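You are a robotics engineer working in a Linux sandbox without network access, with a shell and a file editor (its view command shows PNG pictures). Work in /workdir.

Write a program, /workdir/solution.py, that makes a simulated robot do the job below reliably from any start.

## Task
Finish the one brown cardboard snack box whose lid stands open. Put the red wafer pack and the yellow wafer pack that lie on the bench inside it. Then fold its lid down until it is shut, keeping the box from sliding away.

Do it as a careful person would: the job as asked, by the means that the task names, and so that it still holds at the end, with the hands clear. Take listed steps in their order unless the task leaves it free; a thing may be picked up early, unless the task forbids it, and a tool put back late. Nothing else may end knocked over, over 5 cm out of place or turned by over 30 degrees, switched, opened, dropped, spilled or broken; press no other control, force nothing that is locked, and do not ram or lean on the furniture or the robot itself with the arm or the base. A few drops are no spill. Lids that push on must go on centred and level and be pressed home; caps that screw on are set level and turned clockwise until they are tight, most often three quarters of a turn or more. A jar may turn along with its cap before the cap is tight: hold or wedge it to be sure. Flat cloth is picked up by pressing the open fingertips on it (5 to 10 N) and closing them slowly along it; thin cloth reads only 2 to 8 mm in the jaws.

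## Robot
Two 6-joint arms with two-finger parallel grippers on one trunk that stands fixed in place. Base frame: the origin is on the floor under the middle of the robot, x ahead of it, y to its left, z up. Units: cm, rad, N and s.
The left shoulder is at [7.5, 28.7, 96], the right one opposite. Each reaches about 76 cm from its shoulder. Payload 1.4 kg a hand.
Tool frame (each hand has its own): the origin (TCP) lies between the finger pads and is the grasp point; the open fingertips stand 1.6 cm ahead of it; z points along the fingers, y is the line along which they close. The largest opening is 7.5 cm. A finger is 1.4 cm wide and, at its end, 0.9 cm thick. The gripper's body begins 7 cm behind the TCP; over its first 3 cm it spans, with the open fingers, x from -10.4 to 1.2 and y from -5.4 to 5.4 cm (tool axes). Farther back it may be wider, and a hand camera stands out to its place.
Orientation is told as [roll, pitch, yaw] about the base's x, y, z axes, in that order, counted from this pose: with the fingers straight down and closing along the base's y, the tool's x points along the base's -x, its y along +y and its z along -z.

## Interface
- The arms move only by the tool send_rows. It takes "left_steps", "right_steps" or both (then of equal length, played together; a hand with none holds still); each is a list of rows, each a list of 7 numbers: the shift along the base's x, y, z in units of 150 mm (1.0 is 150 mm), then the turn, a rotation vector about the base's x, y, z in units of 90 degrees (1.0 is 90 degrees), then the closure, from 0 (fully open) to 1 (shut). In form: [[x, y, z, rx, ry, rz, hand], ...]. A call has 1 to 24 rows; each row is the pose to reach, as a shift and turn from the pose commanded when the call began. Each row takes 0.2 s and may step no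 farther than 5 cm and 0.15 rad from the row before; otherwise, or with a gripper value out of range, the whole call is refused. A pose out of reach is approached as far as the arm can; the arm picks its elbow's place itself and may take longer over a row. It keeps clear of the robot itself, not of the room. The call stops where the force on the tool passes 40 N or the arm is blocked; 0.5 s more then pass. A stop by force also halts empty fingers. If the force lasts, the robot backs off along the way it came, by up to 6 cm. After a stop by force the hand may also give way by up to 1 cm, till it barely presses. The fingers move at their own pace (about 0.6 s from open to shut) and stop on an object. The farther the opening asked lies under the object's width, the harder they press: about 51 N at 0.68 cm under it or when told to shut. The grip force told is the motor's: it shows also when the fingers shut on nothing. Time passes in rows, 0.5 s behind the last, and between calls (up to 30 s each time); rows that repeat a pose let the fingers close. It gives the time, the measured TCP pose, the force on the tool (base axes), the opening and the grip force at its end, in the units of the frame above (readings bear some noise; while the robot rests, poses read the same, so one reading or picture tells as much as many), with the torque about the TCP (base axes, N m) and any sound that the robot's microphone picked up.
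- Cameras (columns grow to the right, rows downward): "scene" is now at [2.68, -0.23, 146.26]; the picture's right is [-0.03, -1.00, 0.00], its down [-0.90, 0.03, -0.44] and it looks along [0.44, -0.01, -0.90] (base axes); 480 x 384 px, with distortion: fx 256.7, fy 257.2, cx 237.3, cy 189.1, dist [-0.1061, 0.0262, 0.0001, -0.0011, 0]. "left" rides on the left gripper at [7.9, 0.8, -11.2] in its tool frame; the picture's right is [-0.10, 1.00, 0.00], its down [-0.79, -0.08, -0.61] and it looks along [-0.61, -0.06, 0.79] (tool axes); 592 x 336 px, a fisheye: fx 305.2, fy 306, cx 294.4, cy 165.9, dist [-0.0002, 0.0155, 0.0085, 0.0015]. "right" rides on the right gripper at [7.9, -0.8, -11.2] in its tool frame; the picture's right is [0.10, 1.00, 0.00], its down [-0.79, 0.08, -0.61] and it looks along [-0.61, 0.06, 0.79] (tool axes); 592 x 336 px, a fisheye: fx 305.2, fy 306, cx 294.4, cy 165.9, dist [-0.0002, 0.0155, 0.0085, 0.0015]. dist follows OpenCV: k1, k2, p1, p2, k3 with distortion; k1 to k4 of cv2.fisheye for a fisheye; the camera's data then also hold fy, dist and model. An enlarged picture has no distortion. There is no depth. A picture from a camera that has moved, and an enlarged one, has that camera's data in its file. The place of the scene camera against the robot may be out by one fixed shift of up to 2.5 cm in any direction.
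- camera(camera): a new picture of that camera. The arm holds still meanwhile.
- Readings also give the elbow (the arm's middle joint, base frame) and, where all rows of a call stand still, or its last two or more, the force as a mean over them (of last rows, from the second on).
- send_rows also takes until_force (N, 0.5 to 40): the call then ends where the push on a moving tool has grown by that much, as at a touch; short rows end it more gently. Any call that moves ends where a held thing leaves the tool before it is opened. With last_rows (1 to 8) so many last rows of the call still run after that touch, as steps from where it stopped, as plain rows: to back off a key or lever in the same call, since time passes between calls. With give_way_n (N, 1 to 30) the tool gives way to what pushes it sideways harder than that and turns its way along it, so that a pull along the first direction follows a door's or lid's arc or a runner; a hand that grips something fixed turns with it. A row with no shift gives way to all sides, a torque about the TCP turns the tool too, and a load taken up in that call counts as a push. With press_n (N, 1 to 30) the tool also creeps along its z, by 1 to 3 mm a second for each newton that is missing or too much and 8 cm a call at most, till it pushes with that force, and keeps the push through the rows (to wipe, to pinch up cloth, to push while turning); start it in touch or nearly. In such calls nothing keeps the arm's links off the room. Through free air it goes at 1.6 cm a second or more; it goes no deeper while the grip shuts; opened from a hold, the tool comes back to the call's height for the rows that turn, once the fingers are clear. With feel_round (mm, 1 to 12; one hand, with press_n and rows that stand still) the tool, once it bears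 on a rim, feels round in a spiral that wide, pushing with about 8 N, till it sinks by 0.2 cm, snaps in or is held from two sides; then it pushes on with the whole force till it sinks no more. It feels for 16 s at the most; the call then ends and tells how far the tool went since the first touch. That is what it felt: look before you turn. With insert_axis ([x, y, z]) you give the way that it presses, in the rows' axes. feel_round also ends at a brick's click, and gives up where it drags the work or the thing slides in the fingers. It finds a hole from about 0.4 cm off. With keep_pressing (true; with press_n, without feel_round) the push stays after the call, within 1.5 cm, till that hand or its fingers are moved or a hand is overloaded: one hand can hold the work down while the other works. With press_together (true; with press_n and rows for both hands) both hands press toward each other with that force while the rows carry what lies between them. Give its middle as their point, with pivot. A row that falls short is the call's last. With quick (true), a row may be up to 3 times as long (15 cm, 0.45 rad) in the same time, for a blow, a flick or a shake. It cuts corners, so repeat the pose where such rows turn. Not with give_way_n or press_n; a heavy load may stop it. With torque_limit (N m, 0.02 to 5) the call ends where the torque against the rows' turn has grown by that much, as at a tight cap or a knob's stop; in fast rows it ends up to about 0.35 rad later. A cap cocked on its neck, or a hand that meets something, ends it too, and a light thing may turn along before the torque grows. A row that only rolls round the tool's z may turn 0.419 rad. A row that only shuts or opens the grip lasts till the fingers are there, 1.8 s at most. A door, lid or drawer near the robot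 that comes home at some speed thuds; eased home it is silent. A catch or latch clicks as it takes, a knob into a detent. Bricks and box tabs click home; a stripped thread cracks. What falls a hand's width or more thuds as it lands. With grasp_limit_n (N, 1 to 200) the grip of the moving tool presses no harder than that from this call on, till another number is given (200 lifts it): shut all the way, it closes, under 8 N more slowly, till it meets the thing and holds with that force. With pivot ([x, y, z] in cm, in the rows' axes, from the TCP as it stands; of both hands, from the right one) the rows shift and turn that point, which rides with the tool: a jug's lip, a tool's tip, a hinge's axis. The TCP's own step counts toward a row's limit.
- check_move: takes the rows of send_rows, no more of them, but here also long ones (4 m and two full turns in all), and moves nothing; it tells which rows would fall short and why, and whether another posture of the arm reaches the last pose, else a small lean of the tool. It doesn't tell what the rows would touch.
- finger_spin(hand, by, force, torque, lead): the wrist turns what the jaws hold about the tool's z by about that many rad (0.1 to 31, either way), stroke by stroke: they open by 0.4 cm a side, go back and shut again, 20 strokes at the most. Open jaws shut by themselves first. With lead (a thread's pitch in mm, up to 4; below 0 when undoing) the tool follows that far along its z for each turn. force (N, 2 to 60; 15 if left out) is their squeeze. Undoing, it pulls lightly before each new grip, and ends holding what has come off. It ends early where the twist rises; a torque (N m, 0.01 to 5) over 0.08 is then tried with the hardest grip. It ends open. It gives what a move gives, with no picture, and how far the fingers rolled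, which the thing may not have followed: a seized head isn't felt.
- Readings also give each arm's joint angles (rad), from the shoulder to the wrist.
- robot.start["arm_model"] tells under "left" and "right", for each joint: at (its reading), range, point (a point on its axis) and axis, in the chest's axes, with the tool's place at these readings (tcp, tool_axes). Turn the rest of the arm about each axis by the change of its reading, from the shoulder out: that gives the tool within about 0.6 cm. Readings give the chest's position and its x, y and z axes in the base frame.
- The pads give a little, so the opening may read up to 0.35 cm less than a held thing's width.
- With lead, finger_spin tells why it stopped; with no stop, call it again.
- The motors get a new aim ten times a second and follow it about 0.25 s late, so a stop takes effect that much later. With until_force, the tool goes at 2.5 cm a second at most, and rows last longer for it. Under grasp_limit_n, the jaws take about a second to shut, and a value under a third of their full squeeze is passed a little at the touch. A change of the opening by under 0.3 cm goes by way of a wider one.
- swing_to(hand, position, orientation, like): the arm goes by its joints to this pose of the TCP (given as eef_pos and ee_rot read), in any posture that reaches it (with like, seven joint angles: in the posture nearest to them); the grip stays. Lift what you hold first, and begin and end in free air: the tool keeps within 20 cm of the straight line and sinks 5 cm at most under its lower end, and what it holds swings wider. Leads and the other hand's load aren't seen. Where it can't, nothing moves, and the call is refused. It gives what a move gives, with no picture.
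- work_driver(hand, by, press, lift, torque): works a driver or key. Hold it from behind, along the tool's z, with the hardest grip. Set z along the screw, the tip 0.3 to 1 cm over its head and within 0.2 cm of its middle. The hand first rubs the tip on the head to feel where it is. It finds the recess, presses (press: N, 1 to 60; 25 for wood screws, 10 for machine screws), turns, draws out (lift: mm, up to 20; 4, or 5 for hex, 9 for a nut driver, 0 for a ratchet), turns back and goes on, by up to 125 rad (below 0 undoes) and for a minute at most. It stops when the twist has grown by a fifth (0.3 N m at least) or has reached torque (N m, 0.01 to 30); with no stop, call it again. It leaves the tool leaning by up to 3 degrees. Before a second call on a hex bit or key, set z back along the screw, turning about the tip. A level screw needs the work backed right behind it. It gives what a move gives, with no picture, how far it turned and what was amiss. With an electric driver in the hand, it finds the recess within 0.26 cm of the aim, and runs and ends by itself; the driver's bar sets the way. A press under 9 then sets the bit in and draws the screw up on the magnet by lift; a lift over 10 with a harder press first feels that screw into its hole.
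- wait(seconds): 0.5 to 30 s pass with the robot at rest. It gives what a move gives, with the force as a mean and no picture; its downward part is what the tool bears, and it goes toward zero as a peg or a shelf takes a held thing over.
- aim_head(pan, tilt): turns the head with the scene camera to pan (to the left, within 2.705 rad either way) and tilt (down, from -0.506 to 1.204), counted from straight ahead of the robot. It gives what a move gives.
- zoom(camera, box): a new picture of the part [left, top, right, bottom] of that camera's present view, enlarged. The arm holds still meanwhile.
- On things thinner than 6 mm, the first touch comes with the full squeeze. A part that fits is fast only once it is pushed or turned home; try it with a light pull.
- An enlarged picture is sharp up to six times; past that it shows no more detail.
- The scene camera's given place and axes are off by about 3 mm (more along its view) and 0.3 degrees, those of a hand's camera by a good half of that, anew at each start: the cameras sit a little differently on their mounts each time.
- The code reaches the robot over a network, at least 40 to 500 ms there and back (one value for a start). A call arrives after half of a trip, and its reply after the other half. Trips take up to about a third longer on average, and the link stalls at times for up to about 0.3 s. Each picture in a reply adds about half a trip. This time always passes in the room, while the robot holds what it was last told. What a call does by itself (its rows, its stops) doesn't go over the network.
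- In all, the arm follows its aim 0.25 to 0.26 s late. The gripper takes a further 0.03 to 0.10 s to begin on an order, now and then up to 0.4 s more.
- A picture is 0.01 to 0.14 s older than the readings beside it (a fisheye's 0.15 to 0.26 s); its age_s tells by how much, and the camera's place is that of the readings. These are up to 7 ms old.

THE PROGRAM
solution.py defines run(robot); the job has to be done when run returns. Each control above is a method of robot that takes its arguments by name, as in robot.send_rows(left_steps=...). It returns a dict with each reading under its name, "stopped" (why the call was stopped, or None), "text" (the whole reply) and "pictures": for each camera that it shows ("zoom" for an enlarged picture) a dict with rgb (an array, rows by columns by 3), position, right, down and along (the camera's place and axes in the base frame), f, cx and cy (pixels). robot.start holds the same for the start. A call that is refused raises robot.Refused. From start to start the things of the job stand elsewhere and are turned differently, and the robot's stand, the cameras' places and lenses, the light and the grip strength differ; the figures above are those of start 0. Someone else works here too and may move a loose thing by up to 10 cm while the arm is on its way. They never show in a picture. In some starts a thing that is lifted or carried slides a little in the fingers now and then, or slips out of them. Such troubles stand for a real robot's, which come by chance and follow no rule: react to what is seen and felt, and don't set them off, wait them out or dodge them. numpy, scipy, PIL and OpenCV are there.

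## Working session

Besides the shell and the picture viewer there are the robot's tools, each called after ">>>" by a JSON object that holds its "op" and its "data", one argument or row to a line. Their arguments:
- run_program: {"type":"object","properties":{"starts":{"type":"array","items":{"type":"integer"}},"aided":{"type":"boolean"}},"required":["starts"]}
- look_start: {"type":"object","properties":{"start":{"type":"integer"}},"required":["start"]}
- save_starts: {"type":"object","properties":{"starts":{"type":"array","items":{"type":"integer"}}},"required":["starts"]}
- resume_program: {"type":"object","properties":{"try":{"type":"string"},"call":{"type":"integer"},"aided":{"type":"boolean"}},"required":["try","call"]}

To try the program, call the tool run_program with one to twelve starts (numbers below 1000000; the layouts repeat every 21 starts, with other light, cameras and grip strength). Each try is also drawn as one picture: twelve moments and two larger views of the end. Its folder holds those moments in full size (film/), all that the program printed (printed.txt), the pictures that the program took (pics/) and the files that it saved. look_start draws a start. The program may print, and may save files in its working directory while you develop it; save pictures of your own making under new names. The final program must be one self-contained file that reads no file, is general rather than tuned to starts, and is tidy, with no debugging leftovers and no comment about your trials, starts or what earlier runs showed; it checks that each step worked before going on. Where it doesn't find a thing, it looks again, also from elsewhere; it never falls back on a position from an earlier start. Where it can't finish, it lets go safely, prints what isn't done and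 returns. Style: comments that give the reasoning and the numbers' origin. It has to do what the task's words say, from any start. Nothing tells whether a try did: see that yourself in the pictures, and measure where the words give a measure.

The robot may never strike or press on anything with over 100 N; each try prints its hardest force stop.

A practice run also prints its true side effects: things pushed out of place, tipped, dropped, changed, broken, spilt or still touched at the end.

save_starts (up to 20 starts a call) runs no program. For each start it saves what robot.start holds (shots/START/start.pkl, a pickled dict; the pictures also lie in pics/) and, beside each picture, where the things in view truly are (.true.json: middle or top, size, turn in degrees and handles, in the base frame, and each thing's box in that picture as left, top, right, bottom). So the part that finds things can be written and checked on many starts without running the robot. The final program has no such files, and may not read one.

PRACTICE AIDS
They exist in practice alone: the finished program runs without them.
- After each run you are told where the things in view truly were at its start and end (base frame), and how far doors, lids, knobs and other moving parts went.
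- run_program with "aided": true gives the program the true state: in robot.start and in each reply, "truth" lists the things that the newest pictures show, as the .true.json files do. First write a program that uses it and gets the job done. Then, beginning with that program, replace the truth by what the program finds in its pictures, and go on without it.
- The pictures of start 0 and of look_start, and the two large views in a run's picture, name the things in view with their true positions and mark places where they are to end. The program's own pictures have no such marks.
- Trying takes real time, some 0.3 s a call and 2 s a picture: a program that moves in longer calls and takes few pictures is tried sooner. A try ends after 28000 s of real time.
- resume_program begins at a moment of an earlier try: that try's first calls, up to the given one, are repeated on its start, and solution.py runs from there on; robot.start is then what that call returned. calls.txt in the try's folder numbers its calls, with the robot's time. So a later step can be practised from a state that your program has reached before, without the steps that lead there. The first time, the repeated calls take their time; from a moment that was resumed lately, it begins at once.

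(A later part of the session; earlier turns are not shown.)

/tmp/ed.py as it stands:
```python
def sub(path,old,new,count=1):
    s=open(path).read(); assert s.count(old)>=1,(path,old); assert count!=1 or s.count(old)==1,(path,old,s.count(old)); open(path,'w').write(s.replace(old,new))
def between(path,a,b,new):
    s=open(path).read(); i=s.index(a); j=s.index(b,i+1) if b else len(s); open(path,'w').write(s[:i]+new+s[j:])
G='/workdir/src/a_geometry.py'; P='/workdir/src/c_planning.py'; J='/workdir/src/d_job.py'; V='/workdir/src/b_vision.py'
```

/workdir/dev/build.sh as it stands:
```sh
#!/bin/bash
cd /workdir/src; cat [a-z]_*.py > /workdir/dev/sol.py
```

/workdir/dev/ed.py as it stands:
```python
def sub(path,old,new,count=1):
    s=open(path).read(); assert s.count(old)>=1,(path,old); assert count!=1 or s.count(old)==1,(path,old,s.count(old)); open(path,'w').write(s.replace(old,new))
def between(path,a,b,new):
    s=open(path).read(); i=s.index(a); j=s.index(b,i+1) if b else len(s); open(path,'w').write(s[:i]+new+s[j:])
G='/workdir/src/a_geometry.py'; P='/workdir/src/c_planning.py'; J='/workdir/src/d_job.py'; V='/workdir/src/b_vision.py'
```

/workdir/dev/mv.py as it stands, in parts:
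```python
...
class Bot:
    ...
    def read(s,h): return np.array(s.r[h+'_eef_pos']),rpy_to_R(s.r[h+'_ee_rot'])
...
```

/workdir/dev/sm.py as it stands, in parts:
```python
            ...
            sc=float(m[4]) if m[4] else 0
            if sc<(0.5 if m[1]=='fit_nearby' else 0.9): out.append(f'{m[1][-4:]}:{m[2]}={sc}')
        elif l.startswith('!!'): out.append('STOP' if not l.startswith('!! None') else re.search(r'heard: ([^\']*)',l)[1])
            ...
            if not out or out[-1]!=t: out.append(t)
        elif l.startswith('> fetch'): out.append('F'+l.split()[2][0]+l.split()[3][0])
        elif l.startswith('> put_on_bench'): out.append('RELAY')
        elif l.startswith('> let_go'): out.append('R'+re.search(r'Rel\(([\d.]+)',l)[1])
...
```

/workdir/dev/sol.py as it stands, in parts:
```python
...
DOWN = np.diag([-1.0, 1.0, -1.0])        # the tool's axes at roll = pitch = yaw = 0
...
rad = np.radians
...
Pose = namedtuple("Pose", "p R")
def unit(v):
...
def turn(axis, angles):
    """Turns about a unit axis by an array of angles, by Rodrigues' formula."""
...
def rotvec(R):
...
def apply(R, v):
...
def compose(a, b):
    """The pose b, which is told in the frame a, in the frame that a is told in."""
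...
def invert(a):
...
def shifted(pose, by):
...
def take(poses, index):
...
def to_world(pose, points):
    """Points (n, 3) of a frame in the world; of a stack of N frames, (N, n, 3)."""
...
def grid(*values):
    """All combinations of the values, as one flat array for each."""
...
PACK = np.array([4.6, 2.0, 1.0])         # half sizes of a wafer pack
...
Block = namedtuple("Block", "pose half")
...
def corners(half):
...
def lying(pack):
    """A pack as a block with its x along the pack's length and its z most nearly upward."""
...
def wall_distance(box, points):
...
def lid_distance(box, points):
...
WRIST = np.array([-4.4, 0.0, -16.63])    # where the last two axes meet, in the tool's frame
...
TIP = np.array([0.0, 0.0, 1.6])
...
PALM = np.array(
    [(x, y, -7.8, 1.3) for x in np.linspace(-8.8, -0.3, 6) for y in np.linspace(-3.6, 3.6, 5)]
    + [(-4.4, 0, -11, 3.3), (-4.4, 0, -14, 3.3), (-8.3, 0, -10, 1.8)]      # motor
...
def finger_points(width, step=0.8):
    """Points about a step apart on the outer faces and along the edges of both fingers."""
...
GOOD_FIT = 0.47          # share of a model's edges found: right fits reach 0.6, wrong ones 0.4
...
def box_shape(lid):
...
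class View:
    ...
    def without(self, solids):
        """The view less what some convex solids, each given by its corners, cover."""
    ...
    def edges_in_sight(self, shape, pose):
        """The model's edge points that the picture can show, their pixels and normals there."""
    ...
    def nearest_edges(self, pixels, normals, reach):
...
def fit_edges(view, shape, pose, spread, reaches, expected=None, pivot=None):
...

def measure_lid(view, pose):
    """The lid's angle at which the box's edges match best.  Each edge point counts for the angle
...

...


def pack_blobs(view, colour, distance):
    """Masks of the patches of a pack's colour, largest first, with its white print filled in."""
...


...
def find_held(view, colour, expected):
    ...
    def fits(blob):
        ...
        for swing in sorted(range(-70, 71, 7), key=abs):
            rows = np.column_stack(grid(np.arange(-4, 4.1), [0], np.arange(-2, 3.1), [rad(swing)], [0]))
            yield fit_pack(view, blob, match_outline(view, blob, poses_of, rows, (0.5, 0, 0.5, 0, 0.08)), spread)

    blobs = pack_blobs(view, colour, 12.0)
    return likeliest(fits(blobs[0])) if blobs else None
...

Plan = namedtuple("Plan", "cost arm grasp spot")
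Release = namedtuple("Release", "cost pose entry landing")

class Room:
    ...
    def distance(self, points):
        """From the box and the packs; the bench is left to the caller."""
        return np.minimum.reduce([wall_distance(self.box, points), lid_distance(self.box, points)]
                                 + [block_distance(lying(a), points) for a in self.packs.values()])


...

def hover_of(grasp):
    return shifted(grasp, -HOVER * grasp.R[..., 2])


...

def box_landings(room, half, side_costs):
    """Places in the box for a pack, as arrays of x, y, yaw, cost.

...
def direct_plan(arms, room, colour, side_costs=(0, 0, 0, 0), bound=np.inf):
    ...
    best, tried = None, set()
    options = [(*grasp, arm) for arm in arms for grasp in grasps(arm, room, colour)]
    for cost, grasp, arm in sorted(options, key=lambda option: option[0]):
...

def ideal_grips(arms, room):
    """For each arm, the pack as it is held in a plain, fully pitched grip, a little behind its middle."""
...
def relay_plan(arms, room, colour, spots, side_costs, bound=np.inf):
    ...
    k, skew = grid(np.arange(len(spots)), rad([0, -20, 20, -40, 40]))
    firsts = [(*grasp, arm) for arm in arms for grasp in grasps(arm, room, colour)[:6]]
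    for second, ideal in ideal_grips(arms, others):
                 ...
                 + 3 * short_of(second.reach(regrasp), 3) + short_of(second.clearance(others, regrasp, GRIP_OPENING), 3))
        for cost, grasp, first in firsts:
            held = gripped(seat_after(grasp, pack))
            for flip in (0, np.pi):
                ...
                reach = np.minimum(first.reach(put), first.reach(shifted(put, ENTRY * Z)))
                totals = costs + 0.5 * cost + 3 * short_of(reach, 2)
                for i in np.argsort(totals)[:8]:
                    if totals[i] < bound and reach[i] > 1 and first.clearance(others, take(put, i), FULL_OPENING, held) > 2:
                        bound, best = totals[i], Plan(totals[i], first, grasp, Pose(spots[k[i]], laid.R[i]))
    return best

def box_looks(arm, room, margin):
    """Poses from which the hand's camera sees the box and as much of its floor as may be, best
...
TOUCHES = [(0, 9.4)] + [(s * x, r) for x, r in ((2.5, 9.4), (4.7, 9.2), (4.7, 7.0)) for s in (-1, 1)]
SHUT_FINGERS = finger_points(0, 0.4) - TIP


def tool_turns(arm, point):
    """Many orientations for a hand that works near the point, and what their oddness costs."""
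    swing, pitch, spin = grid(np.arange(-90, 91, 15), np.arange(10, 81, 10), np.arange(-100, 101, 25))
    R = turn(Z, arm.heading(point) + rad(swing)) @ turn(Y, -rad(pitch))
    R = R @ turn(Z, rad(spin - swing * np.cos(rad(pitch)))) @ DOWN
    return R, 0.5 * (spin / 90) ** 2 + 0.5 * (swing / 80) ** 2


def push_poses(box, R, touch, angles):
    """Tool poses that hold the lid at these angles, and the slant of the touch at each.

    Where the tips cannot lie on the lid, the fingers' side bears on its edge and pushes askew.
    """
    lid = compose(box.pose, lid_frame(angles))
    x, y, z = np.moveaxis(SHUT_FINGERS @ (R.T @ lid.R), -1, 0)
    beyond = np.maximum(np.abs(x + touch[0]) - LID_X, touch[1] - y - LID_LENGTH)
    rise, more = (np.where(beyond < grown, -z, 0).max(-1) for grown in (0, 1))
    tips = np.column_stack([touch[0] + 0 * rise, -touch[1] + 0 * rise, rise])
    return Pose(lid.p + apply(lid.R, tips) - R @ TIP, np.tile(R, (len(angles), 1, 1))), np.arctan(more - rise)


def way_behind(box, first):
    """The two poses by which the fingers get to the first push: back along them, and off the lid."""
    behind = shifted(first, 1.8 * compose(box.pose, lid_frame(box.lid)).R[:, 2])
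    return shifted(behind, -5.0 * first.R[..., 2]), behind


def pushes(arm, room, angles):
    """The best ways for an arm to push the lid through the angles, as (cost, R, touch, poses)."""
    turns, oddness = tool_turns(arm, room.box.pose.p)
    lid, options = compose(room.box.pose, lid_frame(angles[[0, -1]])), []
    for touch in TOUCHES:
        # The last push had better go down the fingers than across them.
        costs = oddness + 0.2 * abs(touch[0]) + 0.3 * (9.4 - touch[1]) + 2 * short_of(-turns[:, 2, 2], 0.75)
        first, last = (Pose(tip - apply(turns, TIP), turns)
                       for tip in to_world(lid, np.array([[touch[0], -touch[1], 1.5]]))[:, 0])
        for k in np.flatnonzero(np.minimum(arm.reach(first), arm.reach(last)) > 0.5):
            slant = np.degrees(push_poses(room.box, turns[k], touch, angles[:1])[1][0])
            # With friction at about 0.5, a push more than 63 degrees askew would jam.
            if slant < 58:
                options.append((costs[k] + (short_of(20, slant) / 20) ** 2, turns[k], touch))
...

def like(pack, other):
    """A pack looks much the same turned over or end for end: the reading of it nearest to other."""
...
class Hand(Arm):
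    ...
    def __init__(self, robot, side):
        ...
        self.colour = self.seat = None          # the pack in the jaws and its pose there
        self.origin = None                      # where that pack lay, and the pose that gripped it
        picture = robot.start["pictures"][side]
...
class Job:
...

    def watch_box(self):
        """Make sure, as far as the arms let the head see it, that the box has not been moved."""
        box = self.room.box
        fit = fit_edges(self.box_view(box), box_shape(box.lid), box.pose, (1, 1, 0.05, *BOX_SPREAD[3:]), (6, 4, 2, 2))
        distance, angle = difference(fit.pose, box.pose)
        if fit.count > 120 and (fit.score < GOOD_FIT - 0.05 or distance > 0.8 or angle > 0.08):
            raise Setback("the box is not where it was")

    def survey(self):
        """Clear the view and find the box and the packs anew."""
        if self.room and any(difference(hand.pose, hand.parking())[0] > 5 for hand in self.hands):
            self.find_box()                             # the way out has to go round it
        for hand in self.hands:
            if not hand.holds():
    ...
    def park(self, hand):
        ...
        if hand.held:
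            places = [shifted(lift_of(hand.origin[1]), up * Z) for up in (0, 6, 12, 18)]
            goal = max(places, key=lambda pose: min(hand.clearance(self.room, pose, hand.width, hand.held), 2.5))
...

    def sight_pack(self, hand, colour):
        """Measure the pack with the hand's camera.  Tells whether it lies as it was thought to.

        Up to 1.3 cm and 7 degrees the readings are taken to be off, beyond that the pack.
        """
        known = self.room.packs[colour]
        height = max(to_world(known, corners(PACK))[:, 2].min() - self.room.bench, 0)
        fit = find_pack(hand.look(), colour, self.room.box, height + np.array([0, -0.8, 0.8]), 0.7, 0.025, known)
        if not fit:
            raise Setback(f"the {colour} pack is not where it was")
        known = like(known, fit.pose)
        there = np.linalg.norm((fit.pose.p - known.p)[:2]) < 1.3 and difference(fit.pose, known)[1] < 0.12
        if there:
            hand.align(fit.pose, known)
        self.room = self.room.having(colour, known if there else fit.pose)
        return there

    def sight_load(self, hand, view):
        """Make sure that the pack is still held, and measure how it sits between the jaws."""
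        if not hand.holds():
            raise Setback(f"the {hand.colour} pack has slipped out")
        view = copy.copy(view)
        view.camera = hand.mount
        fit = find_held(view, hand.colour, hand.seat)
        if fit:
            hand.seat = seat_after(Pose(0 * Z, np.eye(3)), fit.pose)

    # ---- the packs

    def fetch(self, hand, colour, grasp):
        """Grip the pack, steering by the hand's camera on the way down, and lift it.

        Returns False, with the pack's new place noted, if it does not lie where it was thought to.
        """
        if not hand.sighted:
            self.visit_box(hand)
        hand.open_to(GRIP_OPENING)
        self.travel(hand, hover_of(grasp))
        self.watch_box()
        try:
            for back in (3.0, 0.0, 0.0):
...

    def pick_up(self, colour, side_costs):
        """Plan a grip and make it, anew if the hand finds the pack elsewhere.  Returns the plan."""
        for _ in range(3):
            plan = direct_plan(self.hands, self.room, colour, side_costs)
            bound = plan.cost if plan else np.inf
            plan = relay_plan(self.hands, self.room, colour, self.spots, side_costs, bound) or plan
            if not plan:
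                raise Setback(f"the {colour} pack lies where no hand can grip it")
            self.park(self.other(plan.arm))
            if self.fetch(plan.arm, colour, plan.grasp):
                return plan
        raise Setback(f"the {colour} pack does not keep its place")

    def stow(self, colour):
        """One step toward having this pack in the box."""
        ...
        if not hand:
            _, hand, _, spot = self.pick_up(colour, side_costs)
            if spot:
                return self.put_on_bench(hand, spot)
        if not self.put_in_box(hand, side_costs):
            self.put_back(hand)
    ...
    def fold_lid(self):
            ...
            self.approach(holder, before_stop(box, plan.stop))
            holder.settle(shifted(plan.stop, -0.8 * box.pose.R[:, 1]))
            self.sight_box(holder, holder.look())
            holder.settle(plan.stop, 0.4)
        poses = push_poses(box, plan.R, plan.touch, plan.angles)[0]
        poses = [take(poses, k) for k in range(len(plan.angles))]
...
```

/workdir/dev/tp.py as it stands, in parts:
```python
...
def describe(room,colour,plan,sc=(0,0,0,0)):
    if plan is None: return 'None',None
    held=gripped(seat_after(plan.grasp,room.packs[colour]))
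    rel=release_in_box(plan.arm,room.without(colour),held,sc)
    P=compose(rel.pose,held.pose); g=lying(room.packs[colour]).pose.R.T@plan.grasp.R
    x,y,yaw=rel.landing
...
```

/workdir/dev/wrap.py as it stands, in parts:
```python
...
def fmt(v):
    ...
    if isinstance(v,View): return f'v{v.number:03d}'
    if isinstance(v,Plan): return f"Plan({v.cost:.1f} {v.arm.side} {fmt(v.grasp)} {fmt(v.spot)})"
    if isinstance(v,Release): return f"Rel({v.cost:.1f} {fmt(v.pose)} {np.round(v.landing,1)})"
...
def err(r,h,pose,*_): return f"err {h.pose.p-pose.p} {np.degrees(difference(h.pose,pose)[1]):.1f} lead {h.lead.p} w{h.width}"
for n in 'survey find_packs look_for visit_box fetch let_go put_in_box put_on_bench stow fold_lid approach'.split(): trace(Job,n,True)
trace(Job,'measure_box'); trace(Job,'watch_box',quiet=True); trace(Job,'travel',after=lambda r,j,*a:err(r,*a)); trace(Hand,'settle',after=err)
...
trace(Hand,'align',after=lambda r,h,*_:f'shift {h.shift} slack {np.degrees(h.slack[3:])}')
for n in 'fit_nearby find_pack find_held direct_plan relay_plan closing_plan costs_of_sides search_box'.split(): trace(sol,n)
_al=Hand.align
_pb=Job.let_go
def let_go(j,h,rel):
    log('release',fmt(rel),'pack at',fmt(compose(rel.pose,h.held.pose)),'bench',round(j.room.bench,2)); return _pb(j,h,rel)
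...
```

```bash
cd /workdir/dev; python3 - <<'E'
from ed import *
# --- seat with roll
between(P,'def hover_of(','def box_landings','''def backed(pose, by):
    return shifted(pose, -by * pose.R[..., 2])


def seat_after(grasp, pack):
    """The pack's pose in the tool's frame, once the jaws have centred it and swung it along them."""
    length, across = pack.R[:, 0], grasp.R[:, 1]
    swing = -np.arctan(length @ across / (np.cross(Z, length) @ across))
    local = compose(invert(grasp), Pose(pack.p, turn(Z, swing) @ pack.R))
    return Pose(local.p * [1, 0, 1], local.R)


def gripped(seat):
    """A held pack as a block with its y across the jaws and its z on the side of the palm."""
    across = 1 + np.abs(seat.R[1, 1:]).argmax()
    x, z = seat.R[:, 0], seat.R[:, 3 - across]
    z = z * np.sign(z @ (WRIST - 8 * X))
    return Block(Pose(seat.p, np.column_stack([x, np.cross(z, x), z])), PACK[[0, across, 3 - across]])


def way_out(room, block, steps):
    """The least room that a block has on its way, past the little that it may have at its start."""
    points = block_points(block)
    owed = short_of(room.distance(points).min(), 0.8)
    return np.minimum.reduce([room.distance(points + t * steps[:, None]).min(-1) + owed for t in (0.33, 0.67, 1)])


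def grasps(arm, room, colour):
    """Grips across the pack's width, cheapest first.

    Pitching the hand along the pack costs the grip nothing, up to 44 degrees, where the camera
    nears the bench.  Rolling or skewing it worsens the grip and is only done to gain reach or room:
    at 15 degrees of roll the upper fingertip still meets the pack's side.
    """
    block, others = lying(room.packs[colour]), room.without(colour)
    flip, pitch, roll, skew, offset = grid((0, 180), (0, 10, 20, 28, 36, 44), (-15, -10, -5, 0, 5, 10, 15),
                                           (-28, -14, 0, 14, 28), (0, -1.5, 1.5, -3, 3))
    heading = np.arctan2(-block.pose.R[0, 1], block.pose.R[1, 1])
    R = turn(Z, heading + rad(flip + skew)) @ turn(X, rad(roll)) @ turn(Y, -rad(pitch)) @ DOWN
    # The pads' middle, 0.8 cm behind the tips, goes over the pack, the lowest tip 0.35 cm over its
    # underside.
    middle = block.pose.p + np.outer(offset * np.cos(rad(flip)), block.pose.R[:, 0])
    p = middle - 0.5 * apply(R, TIP)
    p[:, 2] += middle[:, 2] - block.half[2] + 0.35 - to_world(Pose(p, R), low_points(GRIP_OPENING))[..., 2].min(-1)
    reach = np.minimum(arm.reach(Pose(p, R)), arm.reach(backed(Pose(p, R), HOVER)))
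    cost = (roll / 10) ** 2 + (skew / 12) ** 2 + 0.15 * offset**2 + 0.5 * short_of(44, pitch + 4) / 4
    index = np.flatnonzero(reach > 0.7)
    if not len(index):
        return []
    poses, reach = take(Pose(p, R), index), reach[index]
    clear = np.minimum.reduce([arm.clearance(others, backed(poses, t * HOVER), GRIP_OPENING) for t in (0, 0.5, 1)])
    # The pack goes up, or back along the fingers, which spares the arm's reach, or between the two.
    steps = [5.0 * unit(share * Z - (1 - share) * poses.R[..., 2]) for share in (0.5, 0, 1)]
    costs = []
    for step in steps:
        lifted = shifted(poses, step)
        spare = np.minimum(reach, arm.reach(lifted))
        room_left = np.minimum.reduce([clear, arm.clearance(others, lifted, GRIP_OPENING), way_out(others, block, step)])
        costs.append(np.where((spare > 0.7) & (room_left > 0.2),
                              cost[index] + 0.4 * short_of(spare, 2.0) + 1.5 * short_of(room_left, 1.5), np.inf))
    lift, cost = np.argmin(costs, 0), np.min(costs, 0)
    return [Grasp(cost[k], arm, take(poses, k), steps[lift[k]][k]) for k in np.argsort(cost) if cost[k] < np.inf]


''')
sub(P,'Plan = namedtuple("Plan", "cost arm grasp spot")','Grasp = namedtuple("Grasp", "cost arm pose lift")\nPlan = namedtuple("Plan", "cost grasp spot")')
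between(P,'    options = [(*grasp, arm) for arm in arms','def ideal_grips','''    for grasp in sorted((g for arm in arms for g in grasps(arm, room, colour)), key=lambda g: g.cost):
        held = gripped(seat_after(grasp.pose, room.packs[colour]))
        along, swing, roll = held.pose.p @ held.pose.R[:, 0], held.pose.R[2, 0], held.pose.R[1, 2]
        kind = grasp.arm.side, round(along / 1.5), round(np.arcsin(swing) / 0.15), round(roll / 0.2)
        if grasp.cost < bound and kind not in tried:    # grips that hold the pack alike end alike
            tried.add(kind)
            release = release_in_box(grasp.arm, room.without(colour), held, side_costs, bound - grasp.cost)
            if release:
                bound = grasp.cost + release.cost
                best = Plan(bound, grasp, None)
    return best


''')
sub(P,"firsts = [(*grasp, arm) for arm in arms for grasp in grasps(arm, room, colour)[:6]]","firsts = [grasp for arm in arms for grasp in grasps(arm, room, colour)[:6]]")
sub(P,"""        for cost, grasp, first in firsts:
            held = gripped(seat_after(grasp, pack))""","""        for grasp in firsts:
            first, held = grasp.arm, gripped(seat_after(grasp.pose, pack))""")
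sub(P,"totals = costs + 0.5 * cost +","totals = costs + 0.5 * grasp.cost +")
sub(P,"Plan(totals[i], first, grasp, Pose(","Plan(totals[i], grasp, Pose(")
sub(P,'''        """From the box and the packs; the bench is left to the caller."""
        return np.minimum.reduce([wall_distance(self.box, points), lid_distance(self.box, points)]''','''        """From the box and the packs; the bench is left to the caller.  The lid gets a wider berth,
        since a graze from above drags it far open."""
        return np.minimum.reduce([wall_distance(self.box, points), lid_distance(self.box, points) - 0.5]''')
sub(P,"return shifted(behind, -5.0 * first.R[..., 2]), behind","return backed(behind, 5.0), behind")
sub(G,'''    [(x, y, -7.8, 1.3) for x in np.linspace(-8.8, -0.3, 6) for y in np.linspace(-3.6, 3.6, 5)]''','''    [(x, y, -8.0, 1.5) for x in np.linspace(-8.9, -0.3, 6) for y in np.linspace(-3.8, 3.8, 5)]''')
E
sed -i 's/plan\.grasp,/plan.grasp.pose,/; s/plan\.grasp\.R/plan.grasp.pose.R/; s/plan\.arm/plan.grasp.arm/g' tp.py; cp sol.py /tmp/sol_prev.py; bash build.sh; export OMP_NUM_THREADS=1 OPENBLAS_NUM_THREADS=1; (python3 tp.py 0 1 2 3 4 5 6 7 8 9 10 > /tmp/a.txt & python3 tp.py 11 12 13 14 15 16 17 18 19 20 > /tmp/b.txt; wait); cat /tmp/a.txt /tmp/b.txt
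```

```text
0 r c4.3 rel4.0 p20 r0 land(0.0,-2.5,0) drop0.7 tilt[ 0. 16.] | l c5.1 rel4.1 p20 r10 land(0.0,2.1,0) drop2.4 tilt[ 0. 24.] 19.8 43.7
1 l c5.1 rel1.1 p32 r10 land(2.2,0.0,90) drop0.2 tilt[0. 0.] | l c3.8 rel3.8 p28 r0 land(-3.2,0.0,90) drop2.2 tilt[ 0. 16.] 10.1 15.5
2 r c1.4 rel0.4 p28 r10 land(-2.2,0.0,90) drop0.2 tilt[0. 0.] | l c3.8 rel3.8 p28 r0 land(3.2,0.0,90) drop2.2 tilt[ 0. 16.] 6.8 13.7
3 r c2.3 rel2.3 p28 r0 land(3.2,0.0,90) drop0.7 tilt[ 0. 16.] | r c6.3 rel3.0 p40 r10 land(-1.4,0.0,90) drop1.5 tilt[0. 8.] 8.9 24.6
4 r c1.9 rel1.9 p36 r0 land(2.2,0.0,90) drop0.5 tilt[0. 8.] | l c5.2 rel3.3 p28 r10 land(-2.7,0.0,90) drop1.7 tilt[ 0. 16.] 5.7 7.4
5 r c5.3 rel3.8 p28 r10 land(-2.2,0.0,90) drop1.1 tilt[ 0. 32.] | l c3.9 rel3.9 p36 r0 land(3.2,0.0,90) drop2.2 tilt[ 0. 16.] 8.6 12.2
6 r c1.5 rel0.5 p28 r10 land(2.2,0.0,90) drop0.2 tilt[0. 0.] | l c7.4 rel7.4 p36 r0 land(0.8,-2.1,0) drop3.2 tilt[ 0. 16.] 7.1 23.8
7 r c2.2 rel2.2 p20 r0 land(2.2,0.0,90) drop0.5 tilt[0. 8.] | l c3.8 rel3.8 p28 r0 land(-3.2,0.0,90) drop2.2 tilt[ 0. 16.] 11.0 18.7
8 r c2.4 rel1.4 p28 r10 land(-2.2,0.0,90) drop0.2 tilt[0. 0.] | l c4.6 rel3.6 p20 r10 land(3.2,0.0,90) drop2.0 tilt[0. 8.] 9.1 19.3
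9 r c7.9 rel6.3 p28 r10 land(-2.7,0.0,90) drop3.7 tilt[ 0. 32.] | l c3.8 rel2.8 p28 r10 land(2.7,0.0,90) drop1.5 tilt[10.  0.] 6.0 8.4
10 l c9.2 rel5.6 p44 r5 land(0.0,2.1,0) drop2.2 tilt[20. 15.] | l c4.6 rel4.6 p36 r0 land(-0.8,-2.1,0) drop3.2 tilt[ 0. 16.] 11.4 19.6
11 r c2.6 rel2.6 p36 r0 land(2.2,0.0,90) drop1.2 tilt[ 0. 16.] | l c6.5 rel6.5 p36 r0 land(0.0,0.0,-20) drop3.0 tilt[0. 8.] 17.0 28.7
12 r c5.4 rel5.0 p36 r0 land(-0.8,-2.1,0) drop2.5 tilt[10.  15.8] | l c5.9 rel4.9 p36 r10 land(0.8,2.1,0) drop3.2 tilt[ 0. 16.] 15.1 26.3
13 r c1.4 rel0.4 p28 r10 land(2.2,0.0,90) drop0.2 tilt[0. 0.] | l c3.9 rel3.9 p36 r0 land(-3.2,0.0,90) drop2.2 tilt[ 0. 16.] 8.4 18.7
14 r c1.4 rel0.4 p28 r10 land(-2.2,0.0,90) drop0.2 tilt[0. 0.] | l c5.8 rel3.7 p34 r5 land(2.2,0.0,90) drop2.0 tilt[0. 8.] 7.9 9.8
15 r c3.3 rel2.0 p36 r10 land(-2.2,0.0,90) drop1.0 tilt[10.  0.] | l c3.8 rel3.8 p28 r0 land(3.2,0.0,90) drop2.2 tilt[ 0. 16.] 5.2 10.6
16 r c3.5 rel2.5 p28 r10 land(2.2,0.0,90) drop0.2 tilt[0. 0.] | l c10.2 rel6.9 p41 r5 land(0.0,0.0,45) drop2.7 tilt[0. 0.] 11.9 16.7
17 None |  3.3 3.3
18 r c3.8 rel3.5 p28 r5 land(-2.2,0.0,90) drop1.5 tilt[10.  15.8] | l c3.8 rel3.8 p28 r0 land(3.2,0.0,90) drop2.2 tilt[ 0. 16.] 10.3 20.9
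19 r c2.2 rel0.4 p28 r10 land(-2.2,0.0,90) drop0.2 tilt[0. 0.] | l c3.8 rel3.8 p28 r0 land(3.2,0.0,90) drop2.2 tilt[ 0. 16.] 2.6 6.9
20 r c1.4 rel0.4 p28 r10 land(2.2,0.0,90) drop0.2 tilt[0. 0.] | l c3.9 rel3.9 p36 r0 land(-3.2,0.0,90) drop2.2 tilt[ 0. 16.] 6.7 11.6
```

```bash
cd /workdir/dev; python3 - <<'E'
from ed import *
sub(P,"cost = (roll / 10) ** 2 +","cost = (roll / 8) ** 2 +")
between(V,'def measure_lid(','def pack_blobs','''def lid_support(view, pose, angle):
    """How well the box's edges match with the lid at this angle.  Each edge point counts for it if
    it is found and against it if not, since a shut lid's edges would match an open box's rim."""
    _, pixels, normals = view.edges_in_sight(box_shape(angle), pose)
    if not len(pixels):
        return 0.0
    offsets, strength = view.nearest_edges(pixels, normals, 3)
    return np.sum(strength * np.exp(-0.5 * (offsets / 1.8) ** 2) - 0.3)


def measure_lid(view, pose):
    support = functools.partial(lid_support, view, pose)
    rough = max(rad(np.arange(0, 170, 3)), key=support)
    return max(rough + rad(np.arange(-2, 2.1, 0.5)), key=support)


''')
sub(P,'''def box_looks(''','''def tool_turns(arm, point):
    """Many orientations for a hand that works near the point, and what their oddness costs."""
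    swing, pitch, spin = grid(np.arange(-90, 91, 15), np.arange(10, 81, 10), np.arange(-100, 101, 25))
    R = turn(Z, arm.heading(point) + rad(swing)) @ turn(Y, -rad(pitch))
    R = R @ turn(Z, rad(spin - swing * np.cos(rad(pitch)))) @ DOWN
    return R, 0.5 * (spin / 90) ** 2 + 0.5 * (swing / 80) ** 2


def over(touch):
    return shifted(backed(touch, 3.0), Z)


def drag_plan(arms, room, colour, spots):
    """How shut fingertips, pressed on a pack, best slide it to where it can be gripped, or None."""
    pack, others = room.packs[colour], room.without(colour)
    block = lying(pack)
    heading, length = grid(rad(np.arange(0, 360, 20)), (5.0, 9.0))
    steps = length[:, None] * turn(Z, heading)[..., 0]
    ends = pack.p + steps
    # The pack is to end 9 cm from the box and from under its lid, and on bare bench.
    costs = 0.1 * length + 0.5 * short_of(others.distance(ends[:, None] + np.outer((0, 8, 15), Z)).min(1), 9)
    costs += 0.3 * np.linalg.norm(ends[:, None] - spots, axis=-1).min(1, initial=10)
    best = None
    for k in sorted(np.flatnonzero(way_out(others, block, steps) > 0.5), key=lambda k: costs[k]):
        if best and best.cost < costs[k]:
            break
        if not any(grasps(arm, others.having(colour, shifted(pack, steps[k])), colour) for arm in arms):
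            continue
        for arm, along in itertools.product(arms, (0, -2.8, 2.8)):
            top = to_world(block.pose, np.array([along, 0, block.half[2]]))[0]
            turns, oddness = tool_turns(arm, top)
            touches = Pose(top - apply(turns, TIP), turns)
            way = [shifted(pose, t * steps[k]) for pose in (touches, over(touches)) for t in (0, 0.5, 1)]
            reach = np.minimum.reduce([arm.reach(poses) for poses in way])
            tips_first = (SHUT_FINGERS @ turns[:, 2].T).min(0) > -0.6
            index = np.flatnonzero((reach > 0.7) & tips_first)
            if len(index):
                clear = np.minimum.reduce([arm.clearance(others, take(poses, index), 0) for poses in way])
                totals = np.where(clear > 0.5, costs[k] + 0.2 * abs(along) + oddness[index] + short_of(clear, 2)
                                  + short_of(reach[index], 2) + turns[index, 2, 2] + 1, np.inf)
                if totals.min() < (best.cost if best else np.inf):
                    best = Drag(totals.min(), arm, take(touches, index[totals.argmin()]), steps[k])
    return best


def box_looks(''')
s=open(P).read(); i=s.rindex('def tool_turns'); j=s.index('def push_poses'); s=s[:i]+s[j:]; open(P,'w').write(s)
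sub(P,"SHUT_FINGERS = finger_points(0, 0.4) - TIP\n","")
sub(P,"\nGrasp = namedtuple(","SHUT_FINGERS = finger_points(0, 0.4) - TIP\n\nGrasp = namedtuple(")
sub(P,'Release = namedtuple(','Drag = namedtuple("Drag", "cost arm touch step")\nRelease = namedtuple(')

between(J,'    def watch_box(self):','    def survey','''    def watch_box(self):
        """Make sure, as far as the arms let the head see it, that box and lid have not been moved."""
        box = self.room.box
        view = self.box_view(box)
        fit = fit_edges(view, box_shape(box.lid), box.pose, (1, 1, 0.05, *BOX_SPREAD[3:]), (6, 4, 2, 2))
        distance, angle = difference(fit.pose, box.pose)
        if fit.count > 120 and (fit.score < GOOD_FIT - 0.05 or distance > 0.8 or angle > 0.08):
            raise Setback("the box is not where it was")
        lid = measure_lid(view, fit.pose)
        if abs(lid - box.lid) > rad(5) and lid_support(view, fit.pose, lid) > lid_support(view, fit.pose, box.lid) + 10:
            raise Setback("the lid is not where it was")

''')
sub(J,"places = [shifted(lift_of(hand.origin[1]), up * Z) for up in (0, 6, 12, 18)]","places = [shifted(hand.origin[1], up * Z) for up in (0, 6, 12, 18)]")
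sub(J,"where that pack lay, and the pose that gripped it","where that pack lay, and the pose it was lifted to")
between(J,'    def sight_pack(self','    def let_go','''    def sight_pack(self, hand, colour):
        """Measure the pack with the hand's camera, and note its place."""
        known = self.room.packs[colour]
        height = max(to_world(known, corners(PACK))[:, 2].min() - self.room.bench, 0)
        fit = find_pack(hand.look(), colour, self.room.box, height + np.array([0, -0.8, 0.8]), 0.7, 0.025, known)
        known = fit and like(known, fit.pose)
        if not fit or fit.score < 0.8 and not near(fit.pose, known):
            raise Setback(f"the {colour} pack is not where it was")
        # A slight tilt is more likely the hand's error than the pack's.
        swing = rotvec(fit.pose.R @ known.R.T)
        level = np.hypot(*swing[:2]) < 0.12
        self.room = self.room.having(colour, Pose(fit.pose.p, turn(Z, swing[2]) @ known.R) if level else fit.pose)

    def sight_load(self, hand, view):
        """Make sure that the pack is still held, and measure how it sits between the jaws."""
        if not hand.holds():
            raise Setback(f"the {hand.colour} pack has slipped out")
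        view = copy.copy(view)
        view.camera = hand.mount
        fit = find_held(view, hand.colour, hand.seat)
        if fit:
            hand.seat = fit.pose

    # ---- the packs

    def fetch(self, colour, grasp):
        """Grip the pack, steering by the hand's camera on the way down, and lift it.

        Returns False, with the pack's new place noted, if that calls for a new plan.
        """
        hand, planned, pose = grasp.arm, self.room.packs[colour], grasp.pose
        if not hand.sighted:
            self.visit_box(hand)
        hand.open_to(GRIP_OPENING)
        self.travel(hand, backed(pose, HOVER))
        self.watch_box()
        try:
            for back in (3.0, 0.0, 0.0):
                self.sight_pack(hand, colour)
                pack = self.room.packs[colour]
                planned = like(planned, pack)
                if not near(pack, planned):
                    return False
                pose = compose(pack, compose(invert(planned), grasp.pose))
                hand.settle(backed(pose, back))
            hand.work_jaws(0)
            hand.seat = seat_after(hand.pose, pack)
            if not hand.holds():
                hand.seat = None
                hand.work_jaws(GRIP_OPENING)
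                raise Setback(f"the grip on the {colour} pack has failed")
            hand.colour, hand.origin = colour, (pack, shifted(pose, grasp.lift))
            self.room = self.room.without(colour)
            hand.follow([shifted(pose, 0.8 * Z), shifted(pose, grasp.lift)], 1.0)
        finally:
            if not hand.seat:
                hand.follow([backed(pose, HOVER)], 1.5)
        self.sight_load(hand, hand.look())
        return True

    def drag(self, colour):
        """Slide a pack that no hand can grip out into the open."""
        plan = drag_plan(self.hands, self.room, colour, self.spots)
        if not plan:
            raise Setback(f"the {colour} pack lies where no hand can get at it")
        _, hand, touch, step = plan
        self.park(self.other(hand))
        if not hand.sighted:
            self.visit_box(hand)
        hand.open_to(0)
        self.approach(hand, over(touch))
        press = shifted(touch, -1.2 * Z)                # about 7 N, and still short of the bench
        hand.follow([touch, press, shifted(press, step), shifted(touch, step), shifted(over(touch), step)], 0.7)

''')
between(J,'    def pick_up(self','    def stow','''    def pick_up(self, colour, side_costs):
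        """Plan a grip and make it, anew if the hand finds the pack elsewhere.  Returns the plan, if any."""
        for _ in range(3):
            plan = direct_plan(self.hands, self.room, colour, side_costs)
            bound = plan.cost if plan else np.inf
            plan = relay_plan(self.hands, self.room, colour, self.spots, side_costs, bound) or plan
            if not plan:
                return None
            self.park(self.other(plan.grasp.arm))
            if self.fetch(colour, plan.grasp):
                return plan
        raise Setback(f"the {colour} pack does not keep its place")

''')
sub(J,'''            _, hand, _, spot = self.pick_up(colour, side_costs)
            if spot:
                return self.put_on_bench(hand, spot)
''','''            plan = self.pick_up(colour, side_costs)
            if not plan:
                return self.drag(colour)
            hand = plan.grasp.arm
            if plan.spot:
                return self.put_on_bench(hand, plan.spot)
''')
sub(J,'''def like(pack, other):''','''def near(a, b):
    """Whether two poses differ by no more than a hand's readings stray between postures."""
    distance, angle = difference(a, b)
    return distance < 1.6 and angle < 0.15


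def like(pack, other):''')
sub(J,'''            holder.settle(shifted(plan.stop, -0.8 * box.pose.R[:, 1]))
            self.sight_box(holder, holder.look())
            holder.settle(plan.stop, 0.4)
''','''            holder.settle(shifted(plan.stop, -0.5 * box.pose.R[:, 1]), 0.8)     # not to push the box itself
''')
sub(V,'''            rows = np.column_stack(grid(np.arange(-4, 4.1), [0], np.arange(-2, 3.1), [rad(swing)], [0]))
            yield fit_pack(view, blob, match_outline(view, blob, poses_of, rows, (0.5, 0, 0.5, 0, 0.08)), spread)
''','''            rows = np.column_stack(grid(np.arange(-4, 4.1), [0], np.arange(-2, 3.1), [rad(swing)], [0]))
            fit = fit_pack(view, blob, match_outline(view, blob, poses_of, rows, (0.5, 0, 0.5, 0, 0.08)), spread)
            yield fit._replace(score=fit.score - 0.06)          # in doubt, it has not slid
''')
E
python3 - <<'E'
import re
p='/workdir/dev/wrap.py'; s=open(p).read()
s=s.replace('''    if isinstance(v,Plan): return f"Plan({v.cost:.1f} {v.arm.side} {fmt(v.grasp)} {fmt(v.spot)})"''','''    if isinstance(v,Plan): return f"Plan({v.cost:.1f} {fmt(v.grasp)} {fmt(v.spot)})"
    if isinstance(v,Grasp): return f"{v.arm.side} G({v.cost:.1f} {fmt(v.pose)} roll {np.degrees(np.arcsin(v.pose.R[2,1])):.0f} {v.lift})"
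    if isinstance(v,Drag): return f"Drag({v.cost:.1f} {v.arm.side} {fmt(v.touch)} {v.step})"''')
s=s.replace("stow fold_lid approach'","stow fold_lid approach drag'").replace("costs_of_sides search_box'","costs_of_sides search_box drag_plan'")
open(p,'w').write(s)
p='/workdir/dev/sm.py'; s=open(p).read()
s=s.replace("out.append('F'+l.split()[2][0]+l.split()[3][0])","out.append('F'+l.split()[3][0]+l.split()[2][0])").replace("        elif l.startswith('> put_on_bench')","        elif l.startswith('> drag'): out.append('DRAG')\n        elif l.startswith('> put_on_bench')")
s=s.replace("if sc<(0.5 if m[1]=='fit_nearby' else 0.9)","if sc<(0.47 if m[1]=='fit_nearby' else 0.85)")
open(p,'w').write(s)
E
bash build.sh; cat > t4.py <<'E'
from tp import *
arms=[Arm('left'),Arm('right')]
for room in (layout(17),layout(10).having('red',Pose(np.array([61.5,-3.3,72.]),turn(Z,rad(22))))):
    t=time.time(); p=drag_plan(arms,room,'red',np.zeros((0,3))); print(p and (p.cost,p.arm.side,p.touch.p,p.touch.R[:,2],p.step),time.time()-t)
E
python3 t4.py
```

```text
(np.float64(4.29249485513963), 'right', array([56.5, -3.8, 74.4]), array([ 0.3,  0.4, -0.9]), array([-4.5, -7.8,  0. ])) 4.316395282745361
(np.float64(4.753776059876186), 'right', array([60.8, -4.3, 74. ]), array([ 0.4,  0.6, -0.6]), array([ 4.5, -7.8,  0. ])) 6.201097249984741
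```

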